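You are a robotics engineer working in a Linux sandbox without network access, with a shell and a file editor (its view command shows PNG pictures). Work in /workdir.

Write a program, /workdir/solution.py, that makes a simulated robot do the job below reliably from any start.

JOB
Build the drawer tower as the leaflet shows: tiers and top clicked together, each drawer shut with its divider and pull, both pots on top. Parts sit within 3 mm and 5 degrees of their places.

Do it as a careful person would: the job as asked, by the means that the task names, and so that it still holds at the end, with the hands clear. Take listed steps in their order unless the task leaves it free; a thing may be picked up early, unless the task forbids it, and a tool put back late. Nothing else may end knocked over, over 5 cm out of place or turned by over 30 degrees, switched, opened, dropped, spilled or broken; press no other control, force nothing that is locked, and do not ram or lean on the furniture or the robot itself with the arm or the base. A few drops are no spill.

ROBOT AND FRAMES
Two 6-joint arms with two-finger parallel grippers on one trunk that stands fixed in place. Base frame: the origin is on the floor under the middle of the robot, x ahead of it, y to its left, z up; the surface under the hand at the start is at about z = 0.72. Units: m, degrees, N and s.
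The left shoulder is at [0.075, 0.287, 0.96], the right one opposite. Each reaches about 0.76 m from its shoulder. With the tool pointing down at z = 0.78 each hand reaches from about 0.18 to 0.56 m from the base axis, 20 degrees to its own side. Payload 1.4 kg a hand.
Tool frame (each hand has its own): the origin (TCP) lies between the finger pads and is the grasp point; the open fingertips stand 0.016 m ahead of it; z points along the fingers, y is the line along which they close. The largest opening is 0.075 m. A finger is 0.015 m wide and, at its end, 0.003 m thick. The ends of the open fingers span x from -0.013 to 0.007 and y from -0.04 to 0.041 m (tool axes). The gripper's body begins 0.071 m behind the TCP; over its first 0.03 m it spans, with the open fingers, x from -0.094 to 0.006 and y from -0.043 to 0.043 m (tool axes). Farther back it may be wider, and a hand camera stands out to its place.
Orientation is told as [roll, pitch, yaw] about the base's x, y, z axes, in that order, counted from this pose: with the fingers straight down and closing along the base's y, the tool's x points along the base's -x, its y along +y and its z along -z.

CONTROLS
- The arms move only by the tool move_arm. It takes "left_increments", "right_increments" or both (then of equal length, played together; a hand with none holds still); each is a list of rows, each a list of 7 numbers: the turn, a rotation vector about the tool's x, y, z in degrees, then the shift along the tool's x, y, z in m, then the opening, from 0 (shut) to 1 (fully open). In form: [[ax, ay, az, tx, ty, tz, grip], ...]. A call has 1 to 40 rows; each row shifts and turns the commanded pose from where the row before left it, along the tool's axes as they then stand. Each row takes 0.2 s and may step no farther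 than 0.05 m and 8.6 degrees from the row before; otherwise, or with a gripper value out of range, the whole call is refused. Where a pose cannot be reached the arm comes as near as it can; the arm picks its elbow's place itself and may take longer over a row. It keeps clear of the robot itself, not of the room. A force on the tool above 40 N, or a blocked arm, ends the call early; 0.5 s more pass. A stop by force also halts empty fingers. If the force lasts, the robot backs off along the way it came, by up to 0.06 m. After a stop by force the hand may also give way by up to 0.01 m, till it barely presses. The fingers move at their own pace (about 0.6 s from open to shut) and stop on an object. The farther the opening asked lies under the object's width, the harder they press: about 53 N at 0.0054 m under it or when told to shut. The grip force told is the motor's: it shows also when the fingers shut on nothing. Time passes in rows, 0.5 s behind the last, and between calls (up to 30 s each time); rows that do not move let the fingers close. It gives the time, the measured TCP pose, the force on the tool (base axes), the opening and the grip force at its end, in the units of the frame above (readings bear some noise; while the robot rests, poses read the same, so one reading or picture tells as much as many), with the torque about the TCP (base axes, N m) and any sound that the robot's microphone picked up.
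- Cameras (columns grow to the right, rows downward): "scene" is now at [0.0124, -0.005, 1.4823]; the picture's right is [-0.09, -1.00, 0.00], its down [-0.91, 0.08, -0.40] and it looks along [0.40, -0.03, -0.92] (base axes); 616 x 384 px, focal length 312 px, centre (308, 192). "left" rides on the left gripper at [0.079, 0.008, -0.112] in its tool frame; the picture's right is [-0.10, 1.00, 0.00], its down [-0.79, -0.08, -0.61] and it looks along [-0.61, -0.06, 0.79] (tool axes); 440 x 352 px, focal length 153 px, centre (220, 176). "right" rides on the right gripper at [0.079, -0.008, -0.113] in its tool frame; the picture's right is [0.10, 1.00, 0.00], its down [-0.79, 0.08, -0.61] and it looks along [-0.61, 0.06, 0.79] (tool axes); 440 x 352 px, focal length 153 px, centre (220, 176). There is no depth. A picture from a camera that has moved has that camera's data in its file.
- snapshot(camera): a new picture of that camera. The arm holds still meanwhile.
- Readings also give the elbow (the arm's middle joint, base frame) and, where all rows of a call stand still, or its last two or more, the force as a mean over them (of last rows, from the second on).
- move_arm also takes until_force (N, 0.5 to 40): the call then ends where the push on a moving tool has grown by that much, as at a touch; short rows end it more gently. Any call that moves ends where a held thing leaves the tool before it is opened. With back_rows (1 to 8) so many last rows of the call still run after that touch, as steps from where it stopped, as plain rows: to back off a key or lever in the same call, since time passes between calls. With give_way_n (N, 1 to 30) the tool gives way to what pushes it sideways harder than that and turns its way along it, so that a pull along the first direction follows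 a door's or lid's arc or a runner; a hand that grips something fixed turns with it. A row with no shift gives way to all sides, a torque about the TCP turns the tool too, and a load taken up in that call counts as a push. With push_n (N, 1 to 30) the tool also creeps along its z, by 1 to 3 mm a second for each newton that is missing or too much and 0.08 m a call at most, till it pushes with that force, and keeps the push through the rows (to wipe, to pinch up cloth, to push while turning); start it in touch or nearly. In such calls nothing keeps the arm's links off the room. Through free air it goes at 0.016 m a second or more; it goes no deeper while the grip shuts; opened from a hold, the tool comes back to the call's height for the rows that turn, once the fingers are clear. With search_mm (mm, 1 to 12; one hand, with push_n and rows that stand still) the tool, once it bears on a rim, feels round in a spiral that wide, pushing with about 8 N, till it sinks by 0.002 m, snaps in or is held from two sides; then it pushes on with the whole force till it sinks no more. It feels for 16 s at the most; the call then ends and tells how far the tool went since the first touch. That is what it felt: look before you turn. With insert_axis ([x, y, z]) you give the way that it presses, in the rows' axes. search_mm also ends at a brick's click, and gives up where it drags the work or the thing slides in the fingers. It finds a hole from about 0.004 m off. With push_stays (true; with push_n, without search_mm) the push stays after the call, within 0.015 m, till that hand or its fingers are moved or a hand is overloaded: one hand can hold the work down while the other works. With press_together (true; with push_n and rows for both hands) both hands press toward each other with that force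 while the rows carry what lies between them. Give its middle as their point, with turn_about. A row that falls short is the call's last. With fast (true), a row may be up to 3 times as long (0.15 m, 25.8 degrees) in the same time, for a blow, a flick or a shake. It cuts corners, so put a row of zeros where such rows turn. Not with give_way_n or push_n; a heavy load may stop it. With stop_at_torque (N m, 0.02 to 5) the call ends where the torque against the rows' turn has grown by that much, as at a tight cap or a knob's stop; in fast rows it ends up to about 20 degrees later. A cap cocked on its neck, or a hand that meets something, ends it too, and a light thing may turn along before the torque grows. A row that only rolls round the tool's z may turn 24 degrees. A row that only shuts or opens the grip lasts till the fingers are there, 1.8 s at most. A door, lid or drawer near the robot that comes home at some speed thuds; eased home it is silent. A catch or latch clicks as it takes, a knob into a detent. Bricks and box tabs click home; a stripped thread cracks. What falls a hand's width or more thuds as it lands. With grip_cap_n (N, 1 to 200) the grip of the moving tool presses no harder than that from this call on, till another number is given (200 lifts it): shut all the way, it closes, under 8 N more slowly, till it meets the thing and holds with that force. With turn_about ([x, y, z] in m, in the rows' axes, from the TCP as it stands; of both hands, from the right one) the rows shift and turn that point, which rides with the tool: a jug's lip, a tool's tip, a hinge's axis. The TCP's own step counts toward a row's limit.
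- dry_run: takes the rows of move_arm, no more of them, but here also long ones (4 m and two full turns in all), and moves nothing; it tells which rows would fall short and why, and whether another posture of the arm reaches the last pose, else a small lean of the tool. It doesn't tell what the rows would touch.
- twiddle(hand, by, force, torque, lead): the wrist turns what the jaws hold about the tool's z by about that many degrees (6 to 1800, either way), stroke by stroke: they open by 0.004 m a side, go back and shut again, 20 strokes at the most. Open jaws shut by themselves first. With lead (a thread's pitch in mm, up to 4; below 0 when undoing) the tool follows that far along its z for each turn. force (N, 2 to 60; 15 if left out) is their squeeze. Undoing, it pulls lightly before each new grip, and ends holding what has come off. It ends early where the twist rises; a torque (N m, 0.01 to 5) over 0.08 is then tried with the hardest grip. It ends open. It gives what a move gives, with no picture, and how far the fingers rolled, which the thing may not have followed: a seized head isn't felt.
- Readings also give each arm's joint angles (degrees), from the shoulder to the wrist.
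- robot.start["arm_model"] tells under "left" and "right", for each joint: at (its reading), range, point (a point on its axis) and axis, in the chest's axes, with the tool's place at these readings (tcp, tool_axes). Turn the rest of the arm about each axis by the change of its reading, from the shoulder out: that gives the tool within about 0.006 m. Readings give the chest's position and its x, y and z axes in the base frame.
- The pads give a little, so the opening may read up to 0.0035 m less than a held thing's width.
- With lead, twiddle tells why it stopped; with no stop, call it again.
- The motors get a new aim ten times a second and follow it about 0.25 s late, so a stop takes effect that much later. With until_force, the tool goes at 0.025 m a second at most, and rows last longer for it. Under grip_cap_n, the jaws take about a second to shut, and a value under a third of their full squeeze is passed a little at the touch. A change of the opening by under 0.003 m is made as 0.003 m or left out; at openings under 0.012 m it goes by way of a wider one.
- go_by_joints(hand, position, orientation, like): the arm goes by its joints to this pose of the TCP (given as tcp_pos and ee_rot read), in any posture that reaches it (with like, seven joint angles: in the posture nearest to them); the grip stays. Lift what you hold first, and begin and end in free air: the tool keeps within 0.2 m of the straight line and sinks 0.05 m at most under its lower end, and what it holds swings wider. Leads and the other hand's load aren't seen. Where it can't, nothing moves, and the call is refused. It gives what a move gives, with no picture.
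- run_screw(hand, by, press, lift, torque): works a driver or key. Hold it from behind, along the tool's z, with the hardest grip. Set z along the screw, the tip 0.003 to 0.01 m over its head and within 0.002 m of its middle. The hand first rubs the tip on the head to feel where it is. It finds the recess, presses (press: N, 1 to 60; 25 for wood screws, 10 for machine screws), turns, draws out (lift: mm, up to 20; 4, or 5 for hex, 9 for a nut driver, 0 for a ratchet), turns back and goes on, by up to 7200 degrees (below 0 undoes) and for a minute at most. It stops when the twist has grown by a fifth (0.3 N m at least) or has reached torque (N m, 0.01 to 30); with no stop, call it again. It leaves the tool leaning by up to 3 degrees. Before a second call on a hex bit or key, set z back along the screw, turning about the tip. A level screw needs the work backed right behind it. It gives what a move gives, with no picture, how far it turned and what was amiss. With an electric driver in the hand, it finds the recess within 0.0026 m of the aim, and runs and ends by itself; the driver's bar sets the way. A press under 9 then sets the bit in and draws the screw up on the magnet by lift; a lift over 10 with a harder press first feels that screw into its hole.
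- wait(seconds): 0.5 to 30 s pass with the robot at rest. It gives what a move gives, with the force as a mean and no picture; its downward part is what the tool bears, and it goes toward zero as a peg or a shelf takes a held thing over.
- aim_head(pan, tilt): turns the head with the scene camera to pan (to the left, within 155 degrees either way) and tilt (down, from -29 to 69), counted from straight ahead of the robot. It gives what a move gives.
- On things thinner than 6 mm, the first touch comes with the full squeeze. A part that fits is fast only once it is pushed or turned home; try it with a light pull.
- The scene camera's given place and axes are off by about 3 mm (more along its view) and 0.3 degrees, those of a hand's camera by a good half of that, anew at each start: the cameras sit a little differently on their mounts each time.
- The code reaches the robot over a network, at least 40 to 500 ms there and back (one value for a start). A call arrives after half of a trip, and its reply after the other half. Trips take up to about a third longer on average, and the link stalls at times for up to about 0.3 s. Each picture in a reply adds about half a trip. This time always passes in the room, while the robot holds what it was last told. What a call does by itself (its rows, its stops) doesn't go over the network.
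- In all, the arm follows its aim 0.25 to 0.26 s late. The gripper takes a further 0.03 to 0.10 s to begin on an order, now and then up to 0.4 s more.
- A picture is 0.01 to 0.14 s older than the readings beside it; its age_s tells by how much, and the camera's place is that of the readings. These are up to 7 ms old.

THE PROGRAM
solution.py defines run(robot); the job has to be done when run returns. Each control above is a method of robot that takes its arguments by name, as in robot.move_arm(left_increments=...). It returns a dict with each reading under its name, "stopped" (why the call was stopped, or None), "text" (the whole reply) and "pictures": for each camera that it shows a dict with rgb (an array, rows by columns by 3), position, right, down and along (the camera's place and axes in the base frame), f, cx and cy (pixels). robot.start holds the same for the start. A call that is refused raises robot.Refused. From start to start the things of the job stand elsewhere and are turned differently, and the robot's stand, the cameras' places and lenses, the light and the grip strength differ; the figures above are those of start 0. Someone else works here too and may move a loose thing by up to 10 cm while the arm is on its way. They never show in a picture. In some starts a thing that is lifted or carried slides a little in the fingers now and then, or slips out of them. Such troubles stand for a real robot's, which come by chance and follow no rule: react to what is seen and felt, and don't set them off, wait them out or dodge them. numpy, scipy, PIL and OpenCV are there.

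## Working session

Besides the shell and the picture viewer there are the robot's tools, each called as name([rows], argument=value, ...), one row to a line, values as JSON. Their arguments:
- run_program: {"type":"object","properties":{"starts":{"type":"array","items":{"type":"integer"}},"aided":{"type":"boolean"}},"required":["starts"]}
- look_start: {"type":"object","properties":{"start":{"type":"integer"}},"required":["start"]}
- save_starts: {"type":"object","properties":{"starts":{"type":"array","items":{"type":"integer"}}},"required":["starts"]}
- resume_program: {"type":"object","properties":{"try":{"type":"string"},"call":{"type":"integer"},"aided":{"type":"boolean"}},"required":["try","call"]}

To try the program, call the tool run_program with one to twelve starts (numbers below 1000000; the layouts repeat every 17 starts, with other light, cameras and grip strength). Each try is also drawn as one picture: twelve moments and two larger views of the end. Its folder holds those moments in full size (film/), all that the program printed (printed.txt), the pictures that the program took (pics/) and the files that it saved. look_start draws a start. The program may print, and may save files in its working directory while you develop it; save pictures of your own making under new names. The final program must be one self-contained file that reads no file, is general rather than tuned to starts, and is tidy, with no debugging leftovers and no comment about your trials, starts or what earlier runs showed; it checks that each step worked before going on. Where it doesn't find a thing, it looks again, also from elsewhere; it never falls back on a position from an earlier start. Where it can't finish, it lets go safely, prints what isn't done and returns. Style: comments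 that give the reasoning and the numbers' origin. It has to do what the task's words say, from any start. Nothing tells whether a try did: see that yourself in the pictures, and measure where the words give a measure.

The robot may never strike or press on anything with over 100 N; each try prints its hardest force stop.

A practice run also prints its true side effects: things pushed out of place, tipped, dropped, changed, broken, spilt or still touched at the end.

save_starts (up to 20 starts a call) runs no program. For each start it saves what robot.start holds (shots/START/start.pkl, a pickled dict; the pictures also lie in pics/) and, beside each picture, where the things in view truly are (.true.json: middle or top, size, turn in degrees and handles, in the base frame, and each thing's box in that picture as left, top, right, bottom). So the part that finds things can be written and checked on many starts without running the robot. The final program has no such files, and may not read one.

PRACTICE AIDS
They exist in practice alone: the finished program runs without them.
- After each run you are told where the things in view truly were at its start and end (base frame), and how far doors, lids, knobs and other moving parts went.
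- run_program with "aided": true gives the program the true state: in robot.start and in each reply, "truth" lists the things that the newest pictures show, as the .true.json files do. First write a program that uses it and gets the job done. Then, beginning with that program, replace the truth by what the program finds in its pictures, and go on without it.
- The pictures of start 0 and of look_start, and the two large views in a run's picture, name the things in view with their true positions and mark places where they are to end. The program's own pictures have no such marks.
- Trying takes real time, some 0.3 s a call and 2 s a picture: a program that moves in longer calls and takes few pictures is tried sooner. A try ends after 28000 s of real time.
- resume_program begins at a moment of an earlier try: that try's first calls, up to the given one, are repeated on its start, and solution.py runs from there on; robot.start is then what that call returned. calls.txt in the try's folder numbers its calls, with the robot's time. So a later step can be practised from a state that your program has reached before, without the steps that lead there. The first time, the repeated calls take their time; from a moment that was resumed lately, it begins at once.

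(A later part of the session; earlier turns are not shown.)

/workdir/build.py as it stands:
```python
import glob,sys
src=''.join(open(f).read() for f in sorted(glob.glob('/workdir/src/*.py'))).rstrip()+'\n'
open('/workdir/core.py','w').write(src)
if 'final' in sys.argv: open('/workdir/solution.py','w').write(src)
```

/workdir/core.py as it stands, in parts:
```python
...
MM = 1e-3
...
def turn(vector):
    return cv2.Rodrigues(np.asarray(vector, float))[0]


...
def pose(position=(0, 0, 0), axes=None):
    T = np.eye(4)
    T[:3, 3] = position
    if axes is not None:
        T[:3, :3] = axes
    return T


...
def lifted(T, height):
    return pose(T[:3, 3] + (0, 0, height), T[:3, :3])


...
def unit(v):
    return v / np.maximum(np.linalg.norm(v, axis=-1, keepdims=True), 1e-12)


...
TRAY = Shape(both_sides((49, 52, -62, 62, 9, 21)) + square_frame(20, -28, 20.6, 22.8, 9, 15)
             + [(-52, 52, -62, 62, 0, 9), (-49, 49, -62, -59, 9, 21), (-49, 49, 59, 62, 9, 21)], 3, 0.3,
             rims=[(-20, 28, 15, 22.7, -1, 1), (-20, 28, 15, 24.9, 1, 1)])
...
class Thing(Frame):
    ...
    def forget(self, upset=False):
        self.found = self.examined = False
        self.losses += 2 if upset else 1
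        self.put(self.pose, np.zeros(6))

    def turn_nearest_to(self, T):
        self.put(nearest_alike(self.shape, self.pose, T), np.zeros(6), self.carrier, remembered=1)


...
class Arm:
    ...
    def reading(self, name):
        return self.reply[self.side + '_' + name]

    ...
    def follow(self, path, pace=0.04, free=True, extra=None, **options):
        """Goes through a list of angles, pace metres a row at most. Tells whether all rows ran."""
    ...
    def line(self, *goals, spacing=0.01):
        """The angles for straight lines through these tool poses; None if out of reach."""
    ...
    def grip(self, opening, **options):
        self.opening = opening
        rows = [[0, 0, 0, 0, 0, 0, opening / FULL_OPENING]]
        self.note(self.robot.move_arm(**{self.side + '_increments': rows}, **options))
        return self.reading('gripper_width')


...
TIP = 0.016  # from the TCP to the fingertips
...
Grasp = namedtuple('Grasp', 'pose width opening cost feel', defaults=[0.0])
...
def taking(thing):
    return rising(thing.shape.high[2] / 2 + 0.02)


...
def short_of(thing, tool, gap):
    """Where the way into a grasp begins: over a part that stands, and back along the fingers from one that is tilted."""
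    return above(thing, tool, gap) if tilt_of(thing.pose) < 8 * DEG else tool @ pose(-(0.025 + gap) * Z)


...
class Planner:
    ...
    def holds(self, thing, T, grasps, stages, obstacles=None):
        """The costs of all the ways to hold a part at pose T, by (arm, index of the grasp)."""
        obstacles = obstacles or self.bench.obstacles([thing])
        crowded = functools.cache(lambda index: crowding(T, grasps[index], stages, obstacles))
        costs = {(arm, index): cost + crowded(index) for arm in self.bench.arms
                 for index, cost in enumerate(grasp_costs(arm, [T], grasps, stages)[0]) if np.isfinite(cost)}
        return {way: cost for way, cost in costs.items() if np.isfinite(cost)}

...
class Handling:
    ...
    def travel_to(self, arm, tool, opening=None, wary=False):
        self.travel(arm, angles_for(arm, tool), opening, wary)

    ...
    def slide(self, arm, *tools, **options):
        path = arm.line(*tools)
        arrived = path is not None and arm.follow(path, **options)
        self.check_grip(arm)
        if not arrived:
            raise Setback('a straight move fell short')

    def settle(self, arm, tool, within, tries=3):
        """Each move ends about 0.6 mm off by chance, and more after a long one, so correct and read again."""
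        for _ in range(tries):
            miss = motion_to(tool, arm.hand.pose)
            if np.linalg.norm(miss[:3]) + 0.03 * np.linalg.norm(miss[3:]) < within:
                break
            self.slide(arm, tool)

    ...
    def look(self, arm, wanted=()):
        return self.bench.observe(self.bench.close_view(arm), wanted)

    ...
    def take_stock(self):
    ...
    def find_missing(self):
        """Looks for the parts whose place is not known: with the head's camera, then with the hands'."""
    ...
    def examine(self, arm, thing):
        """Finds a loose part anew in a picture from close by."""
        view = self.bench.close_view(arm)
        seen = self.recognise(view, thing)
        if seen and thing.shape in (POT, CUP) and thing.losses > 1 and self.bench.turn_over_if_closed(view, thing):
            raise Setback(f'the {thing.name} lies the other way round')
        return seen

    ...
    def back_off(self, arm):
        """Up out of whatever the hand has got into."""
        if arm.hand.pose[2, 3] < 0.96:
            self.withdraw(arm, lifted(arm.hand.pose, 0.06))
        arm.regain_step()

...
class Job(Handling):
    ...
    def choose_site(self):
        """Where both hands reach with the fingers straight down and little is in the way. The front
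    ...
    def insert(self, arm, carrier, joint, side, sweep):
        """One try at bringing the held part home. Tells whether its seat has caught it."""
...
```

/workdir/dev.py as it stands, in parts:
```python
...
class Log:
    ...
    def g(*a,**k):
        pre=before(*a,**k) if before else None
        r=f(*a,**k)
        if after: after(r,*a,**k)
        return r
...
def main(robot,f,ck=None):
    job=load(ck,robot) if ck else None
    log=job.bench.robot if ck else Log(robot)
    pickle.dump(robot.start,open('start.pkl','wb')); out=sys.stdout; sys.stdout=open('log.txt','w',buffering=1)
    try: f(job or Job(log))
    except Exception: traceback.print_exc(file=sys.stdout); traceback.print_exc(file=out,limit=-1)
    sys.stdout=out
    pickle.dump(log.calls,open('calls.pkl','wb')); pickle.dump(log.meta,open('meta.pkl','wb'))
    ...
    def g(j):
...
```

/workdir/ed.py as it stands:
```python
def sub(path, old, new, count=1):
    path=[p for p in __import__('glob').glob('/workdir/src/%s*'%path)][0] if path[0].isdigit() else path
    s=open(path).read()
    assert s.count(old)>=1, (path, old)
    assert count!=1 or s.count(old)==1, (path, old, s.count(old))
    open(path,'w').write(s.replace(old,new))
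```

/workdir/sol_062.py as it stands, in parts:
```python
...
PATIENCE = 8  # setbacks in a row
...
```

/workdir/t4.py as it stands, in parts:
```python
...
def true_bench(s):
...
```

```bash
cd /workdir; cat > corner.py <<'E'
from dev import *
import drop2; drop2.P=dict.fromkeys(drop2.P,0)
def corner_grasps(shape,hx,hy,h,s,depth,leans=(0,)):
    out=[]
    for a,b,lean in itertools.product((1,-1),(1,-1),leans):
        u=unit(np.array([a,b,0.])); x=-u
        R=turn(lean*np.cross(x,Z))@np.c_[x,np.cross(x,Z),-Z]
        tip=np.array([a*hx,b*hy,h-depth])+(s-7)*x
        out.append(Grasp(pose(tip*MM-TIP*R[:,2],R),2*s*MM,(2*s+16)*MM,0))
    return out
def test(j):
    j.take_stock(); j.choose_site(); b=j.bench; t=b.tray
    for cap in (200,20):
        gs=corner_grasps(TRAY,52,62,21,14,17)
        ways=j.planner.holds(t,t.pose,gs,taking(t)); print(ways.values())
        arm,i=min(ways,key=ways.get); g=gs[i]
        j.travel_to(arm,short_of(t,t.pose@g.pose,.02),g.opening); was=t.pose; j.examine(arm,t); t.turn_nearest_to(was)
        tool=t.pose@g.pose; j.slide(arm,short_of(t,tool,.005),tool); j.settle(arm,tool,1.5*MM)
        print('width',arm.grip(0.,grip_cap_n=cap),arm.reading('grasp_force'))
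        for k in range(3): print('width',arm.grip(0.))
        j.look(arm,[t])
        arm.follow(arm.line(lifted(tool,.04)),pace=.008,free=False); print('width',arm.reading('gripper_width'))
        j.look(arm,[t]); print([x for x in b.robot.truth if x['name']=='top tray'])
        b.robot.wait(seconds=4); j.look(arm,[t]); print('width',arm.grip(0.),[x for x in b.robot.truth if x['name']=='top tray'])
        arm.follow(arm.line(tool),pace=.008,free=False); arm.grip(.06); j.back_off(arm); t.forget(); j.find_missing()
E
cat > solution.py <<'F'
import sys; sys.path.insert(0,'/workdir')
from corner import *
def run(robot): main(robot,test)
F
```

```text
(no output)
```

run_program(starts=[0], aided=true)

```text
start 0: the program ran to its end; ended at 62 s after 16 calls; force stops 0; side effects: none; picture: runs/065_start0/film.png
truly, at the start (base frame, m): drawer tier middle [0.399, -0.083, 0.751], turned -9.0 degrees; drawer pull middle [0.336, -0.334, 0.736], turned -94.0 degrees; small drawer middle [0.229, 0.146, 0.743], turned 134.0 degrees; drawer divider middle [0.48, -0.366, 0.741], turned -90.0 degrees; drawer pull middle [0.273, -0.417, 0.736], turned 90.0 degrees; small drawer middle [0.251, -0.12, 0.743], turned -86.0 degrees; drawer divider middle [0.428, -0.366, 0.741], turned -90.0 degrees; drawer divider middle [0.376, -0.366, 0.741], turned -90.0 degrees; drawer pull middle [0.208, -0.275, 0.736], turned 106.0 degrees; small drawer middle [0.246, 0.327, 0.743], turned -35.0 degrees; pen cup middle [0.204, -0.377, 0.756], turned -73.0 degrees; clip pot middle [0.286, -0.001, 0.743], turned 94.0 degrees; drawer tier middle [0.467, 0.332, 0.751], turned 136.0 degrees; drawer tier middle [0.479, 0.089, 0.751], turned -70.0 degrees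; top tray middle [0.449, -0.24, 0.736], turned -74.0 degrees; work board middle [0.356, -0.066, 0.727], turned -90.0 degrees
truly, at the end (base frame, m): drawer tier middle [0.399, -0.083, 0.751], turned -9.0 degrees; drawer pull middle [0.336, -0.334, 0.736], turned -94.0 degrees; small drawer middle [0.229, 0.146, 0.743], turned 134.0 degrees; drawer divider middle [0.48, -0.366, 0.741], turned -90.0 degrees; drawer pull middle [0.273, -0.417, 0.736], turned 90.0 degrees; small drawer middle [0.251, -0.12, 0.743], turned -86.0 degrees; drawer divider middle [0.428, -0.366, 0.741], turned -90.0 degrees; drawer divider middle [0.376, -0.366, 0.741], turned -90.0 degrees; drawer pull middle [0.208, -0.275, 0.736], turned 106.0 degrees; small drawer middle [0.246, 0.327, 0.743], turned -35.0 degrees; pen cup middle [0.204, -0.377, 0.756], turned -73.0 degrees; clip pot middle [0.286, -0.001, 0.743], turned 94.0 degrees; drawer tier middle [0.467, 0.332, 0.751], turned 136.0 degrees; drawer tier middle [0.479, 0.089, 0.751], turned -70.0 degrees; top tray middle [0.449, -0.24, 0.736], turned -74.0 degrees; work board middle [0.356, -0.066, 0.727], turned -90.0 degrees
Traceback (most recent call last):
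  File "/workdir/corner.py", line 16, in test
    arm,i=min(ways,key=ways.get); g=gs[i]
          ~~~^^^^^^^^^^^^^^^^^^^
ValueError: min() iterable argument is empty
```

```bash
cd /workdir; cp sol_062.py solution.py; tail -30 runs/065_start0/log.txt | cut -c1-260
```

```text
 survey n=3 15 wanted; not met: []
  look 5 1.5s drawer:132/0.94/0.93 drawer:156/0.90/0.92 drawer:154/0.87/0.91
  look 7 0.1s pink_tier:149/1.00/0.99 drawer:122/1.00/0.96 teal_tier:33/0.82/0.83
  look 9 0.1s teal_tier:171/0.99/0.99 purple_tier:63/0.94/0.95 drawer:156/0.99/0.95
  look 12 1.4s purple_tier:174/1.00/0.98 top_tray:88/0.92/0.96 drawer:128/0.94/0.93 teal_tier:101/0.83/0.85
  look 14 0.1s drawer:123/1.00/0.94 purple_tier:158/0.91/0.94 teal_tier:157/0.90/0.91
  look 16 0.0s top_tray:128/0.99/0.98 purple_tier:102/0.78/0.84
dict_values([])
Traceback (most recent call last):
  File "/workdir/dev.py", line 78, in main
    try: f(job or Job(log))
         ~^^^^^^^^^^^^^^^^^
  File "/workdir/corner.py", line 16, in test
    arm,i=min(ways,key=ways.get); g=gs[i]
          ~~~^^^^^^^^^^^^^^^^^^^
ValueError: min() iterable argument is empty
```

```bash
cd /workdir; sed -i 's/corner_grasps(TRAY,52,62,21,14,17)/corner_grasps(TRAY,52,62,21,14,15,np.radians([0,15,-15,30,-30]))/' corner.py
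python3 - <<'E'
import sys; sys.path.insert(0,'/workdir')
from t4 import *
import corner
for s in range(17):
    b=true_bench(s); p=Planner(b); t=b.tray
    gs=corner.corner_grasps(TRAY,52,62,21,14,15,np.radians([0,15,-15,30,-30]))
    w=p.holds(t,t.pose,gs,taking(t)); print(s,sorted((round(c,1),a.side[0],i%5) for (a,i),c in w.items())[:3])
E
```

```text
0 [(np.float64(0.3), 'r', 2), (np.float64(0.6), 'r', 4), (np.float64(0.6), 'r', 4)]
1 [(np.float64(0.4), 'r', 2), (np.float64(0.6), 'r', 2), (np.float64(0.6), 'r', 4)]
2 [(np.float64(0.6), 'r', 4), (np.float64(0.6), 'r', 4), (np.float64(1.3), 'r', 1)]
3 []
4 [(np.float64(0.8), 'r', 4)]
5 [(np.float64(0.3), 'r', 2), (np.float64(0.6), 'r', 4), (np.float64(0.6), 'r', 4)]
6 [(np.float64(0.6), 'r', 4)]
7 [(np.float64(0.7), 'r', 4)]
8 [(np.float64(0.6), 'r', 4)]
9 [(np.float64(0.6), 'r', 4), (np.float64(0.7), 'r', 4)]
10 [(np.float64(0.0), 'r', 0), (np.float64(0.6), 'r', 4), (np.float64(0.6), 'r', 4)]
11 [(np.float64(0.3), 'r', 2), (np.float64(0.5), 'r', 0), (np.float64(0.6), 'r', 4)]
12 [(np.float64(0.6), 'r', 4), (np.float64(0.6), 'r', 4), (np.float64(1.4), 'r', 0)]
13 []
14 [(np.float64(0.6), 'r', 4), (np.float64(0.6), 'r', 4), (np.float64(0.7), 'r', 0)]
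15 [(np.float64(0.6), 'r', 4), (np.float64(0.6), 'r', 4), (np.float64(1.6), 'r', 0)]
16 []
```

```bash
cd /workdir; cat > solution.py <<'F'
import sys; sys.path.insert(0,'/workdir')
from corner import *
def run(robot): main(robot,test)
F
```

```text
(no output)
```

run_program(starts=[10], aided=true)

```text
start 10: the program ran to its end; ended at 155 s after 61 calls; force stops 0; side effects: none; picture: runs/066_start10/film.png
truly, at the start (base frame, m): drawer tier middle [0.482, 0.001, 0.751], turned -90.0 degrees; drawer pull middle [0.34, -0.219, 0.736], turned -117.0 degrees; small drawer middle [0.307, 0.148, 0.743], turned 4.0 degrees; drawer divider middle [0.537, -0.299, 0.741], turned -90.0 degrees; drawer pull middle [0.372, -0.168, 0.736], turned 23.0 degrees; small drawer middle [0.337, -0.056, 0.743], turned -89.0 degrees; drawer divider middle [0.485, -0.299, 0.741], turned -90.0 degrees; drawer divider middle [0.433, -0.299, 0.741], turned -90.0 degrees; drawer pull middle [0.274, -0.347, 0.736], turned -132.0 degrees; small drawer middle [0.318, 0.376, 0.743], turned 78.0 degrees; pen cup middle [0.276, -0.199, 0.756], turned -115.0 degrees; clip pot middle [0.322, 0.028, 0.743], turned -86.0 degrees; drawer tier middle [0.561, 0.362, 0.751], turned 161.0 degrees; drawer tier middle [0.498, 0.156, 0.751], turned -86.0 degrees; top tray middle [0.507, -0.18, 0.736], turned -94.0 degrees; work board middle [0.412, 0.001, 0.727], turned -90.0 degrees
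truly, at the end (base frame, m): drawer tier middle [0.482, 0.001, 0.751], turned -90.0 degrees; drawer pull middle [0.34, -0.219, 0.736], turned -117.0 degrees; small drawer middle [0.307, 0.148, 0.743], turned 4.0 degrees; drawer divider middle [0.537, -0.299, 0.741], turned -90.0 degrees; drawer pull middle [0.372, -0.168, 0.736], turned 23.0 degrees; small drawer middle [0.337, -0.056, 0.743], turned -89.0 degrees; drawer divider middle [0.485, -0.299, 0.741], turned -90.0 degrees; drawer divider middle [0.433, -0.299, 0.741], turned -90.0 degrees; drawer pull middle [0.274, -0.347, 0.736], turned -132.0 degrees; small drawer middle [0.318, 0.376, 0.743], turned 78.0 degrees; pen cup middle [0.276, -0.199, 0.756], turned -115.0 degrees; clip pot middle [0.322, 0.028, 0.743], turned -86.0 degrees; drawer tier middle [0.561, 0.362, 0.751], turned 161.0 degrees; drawer tier middle [0.498, 0.156, 0.751], turned -86.0 degrees; top tray middle [0.527, -0.2, 0.736], turned -92.0 degrees; work board middle [0.412, 0.001, 0.727], turned -90.0 degrees
```

```bash
cd /workdir; cp sol_062.py solution.py; tail -n +8 runs/066_start10/log.txt | cut -c1-300
```

```text
dict_values([np.float64(0.5830191440233103), np.float64(0.5836603986300954), np.float64(0.009677470731713355), np.float64(0.9143153490314909)])
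  look 18 0.1s purple_tier:104/1.00/0.99 drawer:33/0.97/0.98 teal_tier:114/0.93/0.96
width 0.0 43.3
width 0.0
width 0.0
width 0.0
  look 24 0.3s purple_tier:114/0.42/0.61 drawer:5/0.20/0.20 teal_tier:71/0.82/0.93 top_tray:86/1.00/0.95 JUMP top_tray [ 8.8 -7.8  0.   0.   0.   1.8]
width 0.0
  look 26 0.1s purple_tier:136/0.97/0.97 drawer:31/1.00/1.00 teal_tier:108/0.97/0.98 top_tray:97/0.99/0.96
[{'name': 'top tray', 'centre': [0.517, -0.189, 0.736], 'size': [0.104, 0.124, 0.021], 'yaw': -92.0, 'tilt': 0, 'foot_top_z': [0.726, 0.747]}]
  look 28 0.1s purple_tier:136/0.96/0.96 drawer:31/1.00/0.93 teal_tier:107/0.96/0.98 top_tray:97/1.00/0.96
width 0.0 [{'name': 'top tray', 'centre': [0.517, -0.189, 0.736], 'size': [0.104, 0.124, 0.021], 'yaw': -92.0, 'tilt': 0, 'foot_top_z': [0.726, 0.747]}]
 survey n=34 1 wanted; not met: []
dict_values([np.float64(0.5833323810036641), np.float64(0.1785034518870043), np.float64(1.5269861803413405)])
  look 36 0.0s purple_tier:104/0.99/0.96 drawer:33/0.94/0.92 teal_tier:116/0.97/0.98
width 0.0 2.9
width 0.0
width 0.0
width 0.0
  look 45 0.4s purple_tier:113/0.42/0.57 teal_tier:73/0.60/0.84 top_tray:85/1.00/0.97 JUMP top_tray [ 9.  -8.8  0.   0.   0.  -0.1]
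width 0.0
  look 47 0.1s purple_tier:132/0.95/0.96 drawer:13/1.00/1.00 teal_tier:112/0.97/0.99 top_tray:96/1.00/0.95
[{'name': 'top tray', 'centre': [0.527, -0.2, 0.736], 'size': [0.104, 0.124, 0.021], 'yaw': -92.0, 'tilt': 0, 'foot_top_z': [0.726, 0.747]}]
  look 49 0.1s purple_tier:132/0.95/0.96 drawer:13/1.00/1.00 teal_tier:111/0.95/0.98 top_tray:97/1.00/0.95
width 0.0 [{'name': 'top tray', 'centre': [0.527, -0.2, 0.736], 'size': [0.104, 0.124, 0.021], 'yaw': -92.0, 'tilt': 0, 'foot_top_z': [0.726, 0.747]}]
 survey n=55 0 wanted; not met: []
  look 57 0.0s drawer:19/0.95/0.97 purple_tier:45/0.76/0.85
  look 59 0.0s drawer:74/0.93/0.96 purple_tier:101/0.90/0.94
  look 61 0.0s drawer:16/1.00/0.97 purple_tier:51/0.96/0.98
 LOCATE n=61 top_tray views 4 found True fallen False tilt 0 true tilt 0 z 10 err [ 2. -1.  0.]
```

```bash
cd /workdir; cp -r src src_062; python3 - <<'E'
from ed import sub
sub('80',"""PATIENCE = 8  # setbacks in a row
""","""PATIENCE = 8  # setbacks in a row
MOST_STEPS = 90  # the job takes 22; the rest is for setbacks and for parts that have to be stood up
""")
sub('80',"""        self.site, self.mishaps = None, (Setback, robot.Refused)
""","""        self.site = None
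        self.mishaps = Setback, robot.Refused, ValueError  # the last comes from fitting a picture that shows nothing
""")
sub('80',"""        while setbacks < PATIENCE:
            try:""","""        for _ in range(MOST_STEPS):
            try:""")
sub('80',"""                setbacks += 1
            for arm""","""                setbacks += 1
                if setbacks == PATIENCE:
                    return
            for arm""")
E
python3 build.py final; cp solution.py sol_067.py; diff sol_062.py solution.py; cat t24.out | cut -c1-150 | grep -v ' ok '; grep -c . t24.out
```

```text
2131a2132
> MOST_STEPS = 90  # the job takes 22; the rest is for setbacks and for parts that have to be stood up
2142c2143,2144
<         self.site, self.mishaps = None, (Setback, robot.Refused)
---
>         self.site = None
>         self.mishaps = Setback, robot.Refused, ValueError  # the last comes from fitting a picture that shows nothing
2481c2483
<         while setbacks < PATIENCE:
---
>         for _ in range(MOST_STEPS):
2490a2493,2494
>                 if setbacks == PATIENCE:
>                     return
68
```

run_program(starts=[500,501,502,503,504,505,506,507,508,509,510,511])

```text
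start 500: the program ran to its end; ended at 825 s after 459 calls; force stops 0; side effects: none; picture: runs/067_start500/film.png
truly, at the start (base frame, m): drawer tier middle [0.43, 0.02, 0.751], turned -90.0 degrees; drawer pull middle [0.322, -0.204, 0.736], turned 60.0 degrees; small drawer middle [0.275, 0.2, 0.743], turned -94.0 degrees; drawer divider middle [0.485, -0.28, 0.741], turned -90.0 degrees; drawer pull middle [0.292, -0.256, 0.736], turned -81.0 degrees; small drawer middle [0.271, -0.016, 0.743], turned 34.0 degrees; drawer divider middle [0.433, -0.28, 0.741], turned -90.0 degrees; drawer divider middle [0.381, -0.28, 0.741], turned -90.0 degrees; drawer pull middle [0.186, -0.317, 0.736], turned -33.0 degrees; small drawer middle [0.222, 0.399, 0.743], turned -4.0 degrees; pen cup middle [0.215, -0.197, 0.756], turned 2.0 degrees; clip pot middle [0.257, 0.106, 0.743], turned -82.0 degrees; drawer tier middle [0.453, 0.426, 0.751], turned 103.0 degrees; drawer tier middle [0.468, 0.179, 0.751], turned -109.0 degrees; top tray middle [0.463, -0.112, 0.736], turned 98.0 degrees; work board middle [0.36, 0.02, 0.727], turned -90.0 degrees
truly, at the end (base frame, m): drawer tier middle [0.34, -0.025, 0.751], turned -45.0 degrees; drawer pull middle [0.292, -0.071, 0.757], turned -45.0 degrees; small drawer middle [0.338, -0.026, 0.75], turned -45.0 degrees; drawer pull middle [0.292, -0.072, 0.802], turned -45.0 degrees; small drawer middle [0.339, -0.026, 0.795], turned -45.0 degrees; drawer pull middle [0.293, -0.072, 0.846], turned -45.0 degrees; small drawer middle [0.339, -0.026, 0.839], turned -45.0 degrees; pen cup middle [0.346, 0.009, 0.898], turned -89.0 degrees; clip pot middle [0.335, -0.059, 0.885], turned -45.0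 degrees; drawer tier middle [0.34, -0.025, 0.795], turned -45.0 degrees; drawer tier middle [0.34, -0.025, 0.839], turned -45.0 degrees; top tray middle [0.34, -0.025, 0.869], turned -45.0 degrees
Setback: the fingers missed the top tray
The drawer tower is built.

start 501: the program ran to its end; ended at 732 s after 427 calls; force stops 0; side effects: none; picture: runs/067_start501/film.png
truly, at the start (base frame, m): drawer tier middle [0.535, -0.092, 0.751], turned 95.0 degrees; drawer pull middle [0.298, -0.208, 0.736], turned 115.0 degrees; small drawer middle [0.325, 0.1, 0.743], turned -94.0 degrees; drawer divider middle [0.535, -0.38, 0.741], turned -90.0 degrees; drawer pull middle [0.3, -0.382, 0.736], turned 63.0 degrees; small drawer middle [0.296, -0.044, 0.743], turned -1.0 degrees; drawer divider middle [0.483, -0.38, 0.741], turned -90.0 degrees; drawer divider middle [0.431, -0.38, 0.741], turned -90.0 degrees; drawer pull middle [0.291, -0.284, 0.736], turned 38.0 degrees; small drawer middle [0.349, 0.287, 0.743], turned 56.0 degrees; pen cup middle [0.389, -0.244, 0.756], turned -2.0 degrees; clip pot middle [0.408, -0.025, 0.743], turned -64.0 degrees; drawer tier middle [0.519, 0.324, 0.751], turned 139.0 degrees; drawer tier middle [0.509, 0.129, 0.751], turned 161.0 degrees; top tray middle [0.54, -0.24, 0.736], turned -15.0 degrees; work board middle [0.41, -0.08, 0.727], turned -90.0 degrees
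truly, at the end (base frame, m): drawer tier middle [0.343, -0.04, 0.751], turned -46.0 degrees; drawer pull middle [0.296, -0.088, 0.757], turned -46.0 degrees; small drawer middle [0.342, -0.042, 0.75], turned -46.0 degrees; drawer divider middle [0.351, -0.033, 0.84], turned 134.0 degrees; drawer pull middle [0.295, -0.087, 0.846], turned -46.0 degrees; small drawer middle [0.342, -0.042, 0.839], turned -46.0 degrees; drawer pull middle [0.295, -0.087, 0.802], turned -46.0 degrees; small drawer middle [0.342, -0.042, 0.795], turned -46.0 degrees; pen cup middle [0.35, -0.006, 0.898], turned -2.0 degrees; clip pot middle [0.337, -0.074, 0.885], turned -136.0 degrees; drawer tier middle [0.343, -0.04, 0.795], turned -46.0 degrees; drawer tier middle [0.343, -0.04, 0.839], turned -46.0 degrees; top tray middle [0.343, -0.04, 0.869], turned -46.0 degrees
The drawer tower is built.

start 502: the program ran to its end; ended at 652 s after 357 calls; force stops 0; side effects: tower pull2 on the floor; picture: runs/067_start502/film.png
truly, at the start (base frame, m): drawer tier middle [0.596, 0.001, 0.751], turned -107.0 degrees; drawer pull middle [0.32, -0.155, 0.736], turned -6.0 degrees; small drawer middle [0.375, 0.2, 0.743], turned -94.0 degrees; drawer divider middle [0.585, -0.28, 0.741], turned -90.0 degrees; drawer pull middle [0.298, -0.25, 0.736], turned 124.0 degrees; small drawer middle [0.403, -0.066, 0.743], turned -89.0 degrees; drawer divider middle [0.533, -0.28, 0.741], turned -90.0 degrees; drawer divider middle [0.481, -0.28, 0.741], turned -90.0 degrees; drawer pull middle [0.345, -0.283, 0.736], turned 105.0 degrees; small drawer middle [0.405, 0.395, 0.743], turned -138.0 degrees; pen cup middle [0.434, -0.178, 0.756], turned -3.0 degrees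; clip pot middle [0.456, 0.073, 0.743], turned -111.0 degrees; drawer tier middle [0.569, 0.362, 0.751], turned -88.0 degrees; drawer tier middle [0.52, 0.186, 0.751], turned 82.0 degrees; top tray middle [0.545, -0.14, 0.736], turned -94.0 degrees; work board middle [0.46, 0.02, 0.727], turned -90.0 degrees
truly, at the end (base frame, m): drawer tier middle [0.374, -0.022, 0.751], turned -47.0 degrees; drawer pull middle [0.325, -0.067, 0.757], turned -47.0 degrees; small drawer middle [0.373, -0.023, 0.75], turned -47.0 degrees; drawer divider middle [0.585, -0.28, 0.741], turned -90.0 degrees; drawer pull middle [0.325, -0.067, 0.802], turned -47.0 degrees; small drawer middle [0.373, -0.023, 0.795], turned -47.0 degrees; drawer pull middle [-0.243, -0.056, 0.012], turned -65.0 degrees; small drawer middle [0.373, -0.023, 0.839], turned -47.0 degrees; pen cup middle [0.434, -0.178, 0.756], turned -3.0 degrees; clip pot middle [0.456, 0.073, 0.743], turned -111.0 degrees; drawer tier middle [0.374, -0.022, 0.795], turned -47.0 degrees; drawer tier middle [0.374, -0.022, 0.839], turned -47.0 degrees; top tray middle [0.545, -0.14, 0.736], turned -94.0 degrees
Setback: the pull is not in its seat
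Setback: there is no way to grasp the pull
Setback: there is no way to grasp the pull
Setback: there is no way to grasp the pull
Setback: there is no way to grasp the pull
Setback: there is no way to grasp the pull
Setback: there is no way to grasp the pull
Setback: there is no way to grasp the pull
Not done: the top tray is not built in; the clip pot is not built in; the pen cup is not built in; the divider is not built in; the pull is not built in; a drawer was not seen shut; a drawer was not seen shut; a drawer was not seen shut.

start 503: the program ran to its end; ended at 703 s after 434 calls; force stops 0; side effects: none; picture: runs/067_start503/film.png
truly, at the start (base frame, m): drawer tier middle [0.482, 0.001, 0.751], turned -90.0 degrees; drawer pull middle [0.34, -0.219, 0.736], turned -117.0 degrees; small drawer middle [0.307, 0.148, 0.743], turned 4.0 degrees; drawer divider middle [0.537, -0.299, 0.741], turned -90.0 degrees; drawer pull middle [0.372, -0.168, 0.736], turned 23.0 degrees; small drawer middle [0.337, -0.056, 0.743], turned -89.0 degrees; drawer divider middle [0.485, -0.299, 0.741], turned -90.0 degrees; drawer divider middle [0.433, -0.299, 0.741], turned -90.0 degrees; drawer pull middle [0.274, -0.347, 0.736], turned -132.0 degrees; small drawer middle [0.318, 0.376, 0.743], turned 78.0 degrees; pen cup middle [0.276, -0.199, 0.756], turned -115.0 degrees; clip pot middle [0.322, 0.028, 0.743], turned -86.0 degrees; drawer tier middle [0.561, 0.362, 0.751], turned 161.0 degrees; drawer tier middle [0.498, 0.156, 0.751], turned -86.0 degrees; top tray middle [0.507, -0.18, 0.736], turned -94.0 degrees; work board middle [0.412, 0.001, 0.727], turned -90.0 degrees
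truly, at the end (base frame, m): drawer tier middle [0.343, -0.017, 0.751], turned -45.0 degrees; drawer pull middle [0.295, -0.064, 0.802], turned -45.0 degrees; small drawer middle [0.342, -0.019, 0.75], turned -45.0 degrees; drawer pull middle [0.295, -0.064, 0.757], turned -45.0 degrees; small drawer middle [0.341, -0.018, 0.795], turned -45.0 degrees; drawer pull middle [0.295, -0.065, 0.846], turned -45.0 degrees; small drawer middle [0.342, -0.019, 0.839], turned -45.0 degrees; pen cup middle [0.349, 0.017, 0.898], turned -160.0 degrees; clip pot middle [0.337, -0.051, 0.885], turned -135.0 degrees; drawer tier middle [0.343, -0.017, 0.795], turned -45.0 degrees; drawer tier middle [0.343, -0.017, 0.839], turned -45.0 degrees; top tray middle [0.343, -0.017, 0.869], turned -45.0 degrees
The drawer tower is built.

start 504: the program ran to its end; ended at 754 s after 424 calls; force stops 0; side effects: none; picture: runs/067_start504/film.png
truly, at the start (base frame, m): drawer tier middle [0.518, 0.03, 0.751], turned -91.0 degrees; drawer pull middle [0.329, -0.319, 0.736], turned -27.0 degrees; small drawer middle [0.367, 0.232, 0.743], turned -172.0 degrees; drawer divider middle [0.57, -0.27, 0.741], turned -91.0 degrees; drawer pull middle [0.424, -0.258, 0.736], turned -111.0 degrees; small drawer middle [0.343, -0.023, 0.743], turned -87.0 degrees; drawer divider middle [0.518, -0.27, 0.741], turned -91.0 degrees; drawer divider middle [0.466, -0.269, 0.741], turned -91.0 degrees; drawer pull middle [0.29, -0.206, 0.736], turned -8.0 degrees; small drawer middle [0.377, 0.382, 0.743], turned -24.0 degrees; pen cup middle [0.326, -0.15, 0.756], turned -145.0 degrees; clip pot middle [0.361, 0.13, 0.743], turned 80.0 degrees; drawer tier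 middle [0.632, 0.357, 0.751], turned -40.0 degrees; drawer tier middle [0.544, 0.176, 0.751], turned -37.0 degrees; top tray middle [0.515, -0.124, 0.736], turned 146.0 degrees; work board middle [0.448, 0.031, 0.727], turned -91.0 degrees
truly, at the end (base frame, m): drawer tier middle [0.355, -0.013, 0.751], turned -46.0 degrees; drawer pull middle [0.307, -0.06, 0.846], turned -45.0 degrees; small drawer middle [0.354, -0.014, 0.75], turned -46.0 degrees; drawer pull middle [0.306, -0.059, 0.802], turned -46.0 degrees; small drawer middle [0.353, -0.014, 0.795], turned -46.0 degrees; drawer pull middle [0.307, -0.059, 0.757], turned -46.0 degrees; small drawer middle [0.354, -0.014, 0.839], turned -45.0 degrees; pen cup middle [0.361, 0.021, 0.898], turned 35.0 degrees; clip pot middle [0.349, -0.047, 0.885], turned 44.0 degrees; drawer tier middle [0.355, -0.013, 0.795], turned -46.0 degrees; drawer tier middle [0.355, -0.013, 0.839], turned -45.0 degrees; top tray middle [0.355, -0.013, 0.869], turned -45.0 degrees
The drawer tower is built.

start 505: the program ran to its end; ended at 694 s after 422 calls; force stops 0; side effects: none; picture: runs/067_start505/film.png
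truly, at the start (base frame, m): drawer tier middle [0.455, 0.008, 0.751], turned 73.0 degrees; drawer pull middle [0.267, -0.221, 0.736], turned 92.0 degrees; small drawer middle [0.335, 0.225, 0.743], turned 40.0 degrees; drawer divider middle [0.54, -0.273, 0.741], turned -89.0 degrees; drawer pull middle [0.339, -0.327, 0.736], turned 151.0 degrees; small drawer middle [0.305, -0.033, 0.743], turned -85.0 degrees; drawer divider middle [0.488, -0.274, 0.741], turned -89.0 degrees; drawer divider middle [0.436, -0.275, 0.741], turned -89.0 degrees; drawer pull middle [0.305, -0.142, 0.736], turned 39.0 degrees; small drawer middle [0.307, 0.379, 0.743], turned 166.0 degrees; pen cup middle [0.38, -0.137, 0.756], turned -139.0 degrees; clip pot middle [0.316, 0.096, 0.743], turned -124.0 degrees; drawer tier middle [0.526, 0.328, 0.751], turned 163.0 degrees; drawer tier middle [0.491, 0.181, 0.751], turned -85.0 degrees; top tray middle [0.514, -0.16, 0.736], turned 94.0 degrees; work board middle [0.409, 0.024, 0.727], turned -89.0 degrees
truly, at the end (base frame, m): drawer tier middle [0.348, -0.02, 0.751], turned -45.0 degrees; drawer pull middle [0.301, -0.067, 0.802], turned -45.0 degrees; small drawer middle [0.347, -0.021, 0.795], turned -45.0 degrees; drawer pull middle [0.3, -0.067, 0.846], turned -45.0 degrees; small drawer middle [0.347, -0.021, 0.75], turned -45.0 degrees; drawer pull middle [0.3, -0.067, 0.757], turned -45.0 degrees; small drawer middle [0.346, -0.021, 0.839], turned -45.0 degrees; pen cup middle [0.353, 0.014, 0.898], turned 175.0 degrees; clip pot middle [0.342, -0.054, 0.885], turned -135.0 degrees; drawer tier middle [0.348, -0.02, 0.795], turned -45.0 degrees; drawer tier middle [0.348, -0.02, 0.839], turned -45.0 degrees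; top tray middle [0.348, -0.02, 0.869], turned -45.0 degrees
The drawer tower is built.

start 506: the program ran to its end; ended at 714 s after 423 calls; force stops 0; side effects: none; picture: runs/067_start506/film.png
truly, at the start (base frame, m): drawer tier middle [0.469, -0.072, 0.751], turned -90.0 degrees; drawer pull middle [0.274, -0.203, 0.736], turned 42.0 degrees; small drawer middle [0.305, 0.135, 0.743], turned 60.0 degrees; drawer divider middle [0.524, -0.372, 0.741], turned -90.0 degrees; drawer pull middle [0.253, -0.277, 0.736], turned -69.0 degrees; small drawer middle [0.313, -0.121, 0.743], turned 92.0 degrees; drawer divider middle [0.472, -0.372, 0.741], turned -90.0 degrees; drawer divider middle [0.42, -0.371, 0.741], turned -90.0 degrees; drawer pull middle [0.361, -0.332, 0.736], turned 134.0 degrees; small drawer middle [0.31, 0.288, 0.743], turned 125.0 degrees; pen cup middle [0.346, -0.22, 0.756], turned 127.0 degrees; clip pot middle [0.301, -0.033, 0.743], turned -98.0 degrees; drawer tier middle [0.463, 0.342, 0.751], turned 176.0 degrees; drawer tier middle [0.514, 0.076, 0.751], turned 48.0 degrees; top tray middle [0.54, -0.226, 0.736], turned -94.0 degrees; work board middle [0.399, -0.071, 0.727], turned -90.0 degrees
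truly, at the end (base frame, m): drawer tier middle [0.343, -0.024, 0.751], turned -46.0 degrees; drawer pull middle [0.295, -0.07, 0.757], turned -46.0 degrees; small drawer middle [0.342, -0.025, 0.75], turned -46.0 degrees; drawer divider middle [0.351, -0.016, 0.84], turned -45.0 degrees; drawer pull middle [0.296, -0.071, 0.802], turned -45.0 degrees; small drawer middle [0.342, -0.025, 0.839], turned -45.0 degrees; drawer pull middle [0.296, -0.07, 0.846], turned -45.0 degrees; small drawer middle [0.342, -0.025, 0.795], turned -45.0 degrees; pen cup middle [0.349, 0.01, 0.898], turned 127.0 degrees; clip pot middle [0.338, -0.057, 0.885], turned -135.0 degrees; drawer tier middle [0.343, -0.024, 0.795], turned -45.0 degrees; drawer tier middle [0.343, -0.024, 0.839], turned -45.0 degrees; top tray middle [0.343, -0.024, 0.869], turned -45.0 degrees
The drawer tower is built.

start 507: the program ran to its end; ended at 868 s after 451 calls; force stops 0; side effects: none; picture: runs/067_start507/film.png
truly, at the start (base frame, m): drawer tier middle [0.486, 0.076, 0.751], turned -91.0 degrees; drawer pull middle [0.299, -0.144, 0.736], turned 5.0 degrees; small drawer middle [0.335, 0.26, 0.743], turned -95.0 degrees; drawer divider middle [0.534, -0.225, 0.741], turned -91.0 degrees; drawer pull middle [0.358, -0.213, 0.736], turned -6.0 degrees; small drawer middle [0.338, -0.033, 0.743], turned 23.0 degrees; drawer divider middle [0.482, -0.224, 0.741], turned -91.0 degrees; drawer divider middle [0.43, -0.223, 0.741], turned -91.0 degrees; drawer pull middle [0.241, -0.025, 0.736], turned 124.0 degrees; small drawer middle [0.322, 0.468, 0.743], turned -38.0 degrees; pen cup middle [0.269, -0.257, 0.756], turned 100.0 degrees; clip pot middle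 [0.334, 0.16, 0.743], turned -37.0 degrees; drawer tier middle [0.529, 0.4, 0.751], turned -62.0 degrees; drawer tier middle [0.53, 0.218, 0.751], turned 96.0 degrees; top tray middle [0.505, -0.072, 0.736], turned 95.0 degrees; work board middle [0.416, 0.078, 0.727], turned -91.0 degrees
truly, at the end (base frame, m): drawer tier middle [0.352, -0.016, 0.751], turned -47.0 degrees; drawer pull middle [0.304, -0.062, 0.802], turned -47.0 degrees; small drawer middle [0.351, -0.017, 0.75], turned -47.0 degrees; drawer pull middle [0.304, -0.062, 0.846], turned -47.0 degrees; small drawer middle [0.352, -0.017, 0.795], turned -47.0 degrees; drawer pull middle [0.304, -0.062, 0.757], turned -47.0 degrees; small drawer middle [0.352, -0.017, 0.839], turned -47.0 degrees; pen cup middle [0.36, 0.018, 0.898], turned 53.0 degrees; clip pot middle [0.346, -0.05, 0.885], turned -137.0 degrees; drawer tier middle [0.352, -0.016, 0.795], turned -47.0 degrees; drawer tier middle [0.352, -0.016, 0.839], turned -47.0 degrees; top tray middle [0.352, -0.016, 0.869], turned -47.0 degrees
The drawer tower is built.

start 508: the program ran to its end; ended at 706 s after 453 calls; force stops 0; side effects: none; picture: runs/067_start508/film.png
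truly, at the start (base frame, m): drawer tier middle [0.582, -0.079, 0.751], turned -90.0 degrees; drawer pull middle [0.462, -0.305, 0.736], turned -103.0 degrees; small drawer middle [0.386, 0.065, 0.743], turned 98.0 degrees; drawer divider middle [0.637, -0.378, 0.741], turned -90.0 degrees; drawer pull middle [0.359, -0.337, 0.736], turned 10.0 degrees; small drawer middle [0.421, -0.133, 0.743], turned 83.0 degrees; drawer divider middle [0.585, -0.379, 0.741], turned -90.0 degrees; drawer divider middle [0.533, -0.379, 0.741], turned -90.0 degrees; drawer pull middle [0.355, -0.383, 0.736], turned -113.0 degrees; small drawer middle [0.395, 0.205, 0.743], turned 8.0 degrees; pen cup middle [0.449, -0.233, 0.756], turned -5.0 degrees; clip pot middle [0.417, -0.024, 0.743], turned -78.0 degrees; drawer tier middle [0.582, 0.297, 0.751], turned -66.0 degrees; drawer tier middle [0.573, 0.047, 0.751], turned -98.0 degrees; top tray middle [0.577, -0.254, 0.736], turned 173.0 degrees; work board middle [0.512, -0.079, 0.727], turned -90.0 degrees
truly, at the end (base frame, m): drawer tier middle [0.424, -0.078, 0.751], turned -47.0 degrees; drawer pull middle [0.376, -0.126, 0.757], turned -47.0 degrees; small drawer middle [0.423, -0.081, 0.75], turned -47.0 degrees; drawer divider middle [0.432, -0.071, 0.84], turned -47.0 degrees; drawer pull middle [0.376, -0.124, 0.802], turned -47.0 degrees; small drawer middle [0.423, -0.08, 0.839], turned -47.0 degrees; drawer pull middle [0.376, -0.125, 0.846], turned -47.0 degrees; small drawer middle [0.423, -0.079, 0.795], turned -47.0 degrees; pen cup middle [0.431, -0.045, 0.898], turned -7.0 degrees; clip pot middle [0.418, -0.112, 0.885], turned -137.0 degrees; drawer tier middle [0.424, -0.078, 0.795], turned -47.0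 degrees; drawer tier middle [0.424, -0.078, 0.839], turned -47.0 degrees; top tray middle [0.424, -0.078, 0.869], turned -47.0 degrees
The drawer tower is built.

start 509: the program ran to its end; ended at 868 s after 522 calls; force stops 0; side effects: none; picture: runs/067_start509/film.png
truly, at the start (base frame, m): drawer tier middle [0.428, 0.101, 0.751], turned -89.0 degrees; drawer pull middle [0.189, -0.072, 0.736], turned 118.0 degrees; small drawer middle [0.271, 0.279, 0.743], turned -93.0 degrees; drawer divider middle [0.487, -0.199, 0.741], turned -89.0 degrees; drawer pull middle [0.295, -0.188, 0.736], turned 59.0 degrees; small drawer middle [0.293, 0.026, 0.743], turned -180.0 degrees; drawer divider middle [0.435, -0.199, 0.741], turned -89.0 degrees; drawer divider middle [0.383, -0.2, 0.741], turned -89.0 degrees; drawer pull middle [0.232, -0.193, 0.736], turned 163.0 degrees; small drawer middle [0.223, 0.395, 0.743], turned -97.0 degrees; pen cup middle [0.307, -0.112, 0.756], turned -103.0 degrees; clip pot middle [0.306, 0.141, 0.743], turned 140.0 degrees; drawer tier middle [0.465, 0.443, 0.751], turned -35.0 degrees; drawer tier middle [0.441, 0.256, 0.751], turned -85.0 degrees; top tray middle [0.493, -0.031, 0.736], turned -74.0 degrees; work board middle [0.358, 0.1, 0.727], turned -89.0 degrees
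truly, at the end (base frame, m): drawer tier middle [0.326, -0.021, 0.751], turned -45.0 degrees; drawer pull middle [0.278, -0.068, 0.757], turned -45.0 degrees; small drawer middle [0.325, -0.022, 0.795], turned -45.0 degrees; drawer pull middle [0.279, -0.068, 0.802], turned -45.0 degrees; small drawer middle [0.325, -0.022, 0.75], turned -45.0 degrees; drawer pull middle [0.279, -0.069, 0.846], turned -45.0 degrees; small drawer middle [0.325, -0.022, 0.839], turned -45.0 degrees; pen cup middle [0.331, 0.013, 0.898], turned -103.0 degrees; clip pot middle [0.32, -0.055, 0.885], turned -45.0 degrees; drawer tier middle [0.326, -0.021, 0.795], turned -45.0 degrees; drawer tier middle [0.326, -0.021, 0.839], turned -45.0 degrees; top tray middle [0.326, -0.021, 0.869], turned -45.0 degrees; work board middle [0.358, 0.1, 0.727], turned -89.0 degrees
The drawer tower is built.

start 510: the program ran to its end; ended at 833 s after 518 calls; force stops 0; side effects: none; picture: runs/067_start510/film.png
truly, at the start (base frame, m): drawer tier middle [0.399, -0.083, 0.751], turned -9.0 degrees; drawer pull middle [0.336, -0.334, 0.736], turned -94.0 degrees; small drawer middle [0.229, 0.146, 0.743], turned 134.0 degrees; drawer divider middle [0.48, -0.366, 0.741], turned -90.0 degrees; drawer pull middle [0.273, -0.417, 0.736], turned 90.0 degrees; small drawer middle [0.251, -0.12, 0.743], turned -86.0 degrees; drawer divider middle [0.428, -0.366, 0.741], turned -90.0 degrees; drawer divider middle [0.376, -0.366, 0.741], turned -90.0 degrees; drawer pull middle [0.208, -0.275, 0.736], turned 106.0 degrees; small drawer middle [0.246, 0.327, 0.743], turned -35.0 degrees; pen cup middle [0.204, -0.377, 0.756], turned -73.0 degrees; clip pot middle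 [0.286, -0.001, 0.743], turned 94.0 degrees; drawer tier middle [0.467, 0.332, 0.751], turned 136.0 degrees; drawer tier middle [0.479, 0.089, 0.751], turned -70.0 degrees; top tray middle [0.449, -0.24, 0.736], turned -74.0 degrees; work board middle [0.356, -0.066, 0.727], turned -90.0 degrees
truly, at the end (base frame, m): drawer tier middle [0.337, -0.025, 0.751], turned -46.0 degrees; drawer pull middle [0.289, -0.072, 0.802], turned -46.0 degrees; small drawer middle [0.335, -0.026, 0.75], turned -46.0 degrees; drawer pull middle [0.289, -0.072, 0.846], turned -46.0 degrees; small drawer middle [0.336, -0.027, 0.795], turned -46.0 degrees; drawer pull middle [0.288, -0.071, 0.757], turned -46.0 degrees; small drawer middle [0.336, -0.026, 0.839], turned -46.0 degrees; pen cup middle [0.343, 0.009, 0.898], turned 60.0 degrees; clip pot middle [0.331, -0.059, 0.885], turned 44.0 degrees; drawer tier middle [0.337, -0.025, 0.795], turned -46.0 degrees; drawer tier middle [0.337, -0.025, 0.839], turned -46.0 degrees; top tray middle [0.337, -0.025, 0.869], turned -46.0 degrees
Setback: the fingers missed the pull
The drawer tower is built.

start 511: the program ran to its end; ended at 685 s after 422 calls; force stops 0; side effects: none; picture: runs/067_start511/film.png
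truly, at the start (base frame, m): drawer tier middle [0.428, -0.024, 0.751], turned -89.0 degrees; drawer pull middle [0.296, -0.273, 0.736], turned 97.0 degrees; small drawer middle [0.311, 0.165, 0.743], turned 35.0 degrees; drawer divider middle [0.491, -0.323, 0.741], turned -89.0 degrees; drawer pull middle [0.199, -0.228, 0.736], turned -104.0 degrees; small drawer middle [0.255, -0.084, 0.743], turned -85.0 degrees; drawer divider middle [0.439, -0.324, 0.741], turned -89.0 degrees; drawer divider middle [0.387, -0.325, 0.741], turned -89.0 degrees; drawer pull middle [0.308, -0.373, 0.736], turned 168.0 degrees; small drawer middle [0.226, 0.316, 0.743], turned 169.0 degrees; pen cup middle [0.286, -0.184, 0.756], turned -69.0 degrees; clip pot middle [0.31, 0.048, 0.743], turned 12.0 degrees; drawer tier middle [0.466, 0.338, 0.751], turned 29.0 degrees; drawer tier middle [0.492, 0.112, 0.751], turned 84.0 degrees; top tray middle [0.486, -0.184, 0.736], turned 37.0 degrees; work board middle [0.358, -0.026, 0.727], turned -89.0 degrees
truly, at the end (base frame, m): drawer tier middle [0.356, -0.04, 0.751], turned -45.0 degrees; drawer pull middle [0.308, -0.087, 0.757], turned -45.0 degrees; small drawer middle [0.354, -0.041, 0.75], turned -45.0 degrees; drawer divider middle [0.364, -0.032, 0.84], turned 136.0 degrees; drawer pull middle [0.309, -0.087, 0.802], turned -45.0 degrees; small drawer middle [0.355, -0.041, 0.839], turned -44.0 degrees; drawer pull middle [0.309, -0.087, 0.846], turned -44.0 degrees; small drawer middle [0.355, -0.041, 0.795], turned -45.0 degrees; pen cup middle [0.361, -0.006, 0.898], turned -114.0 degrees; clip pot middle [0.35, -0.074, 0.885], turned 46.0 degrees; drawer tier middle [0.356, -0.04, 0.795], turned -44.0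 degrees; drawer tier middle [0.356, -0.04, 0.839], turned -44.0 degrees; top tray middle [0.356, -0.04, 0.869], turned -44.0 degrees
The drawer tower is built.
```

```bash
cd /workdir; awk '{printf "%s:%s%s ",$1,int($2),substr($4,1,1)}' runs/067_start502/calls.txt | tr ' ' '\n' | tail -75 | tr '\n' ' '
```

```text
283:489s 284:491m 285:493m 286:493s 287:497m 288:499m 289:499s 290:501m 291:503m 292:503s 293:503s 294:508m 295:512m 296:512s 297:514m 298:514s 299:516m 300:516m 301:518m 302:519m 303:527m 304:527s 305:529m 306:530m 307:531s 308:532m 309:535m 310:537m 311:537s 312:539m 313:539s 314:541m 315:542m 316:544m 317:545m 318:547m 319:549m 320:550m 321:550s 322:557m 323:557s 324:564m 325:564s 326:567m 327:572m 328:572s 329:576m 330:577s 331:583m 332:584s 333:587m 334:587s 335:588s 336:591m 337:592s 338:595m 339:596s 340:602m 341:602s 342:609m 343:609s 344:621m 345:624m 346:624s 347:625s 348:629s 349:630s 350:635s 351:635s 352:640s 353:641s 354:646s 355:646s 356:651s 357:651s 
```

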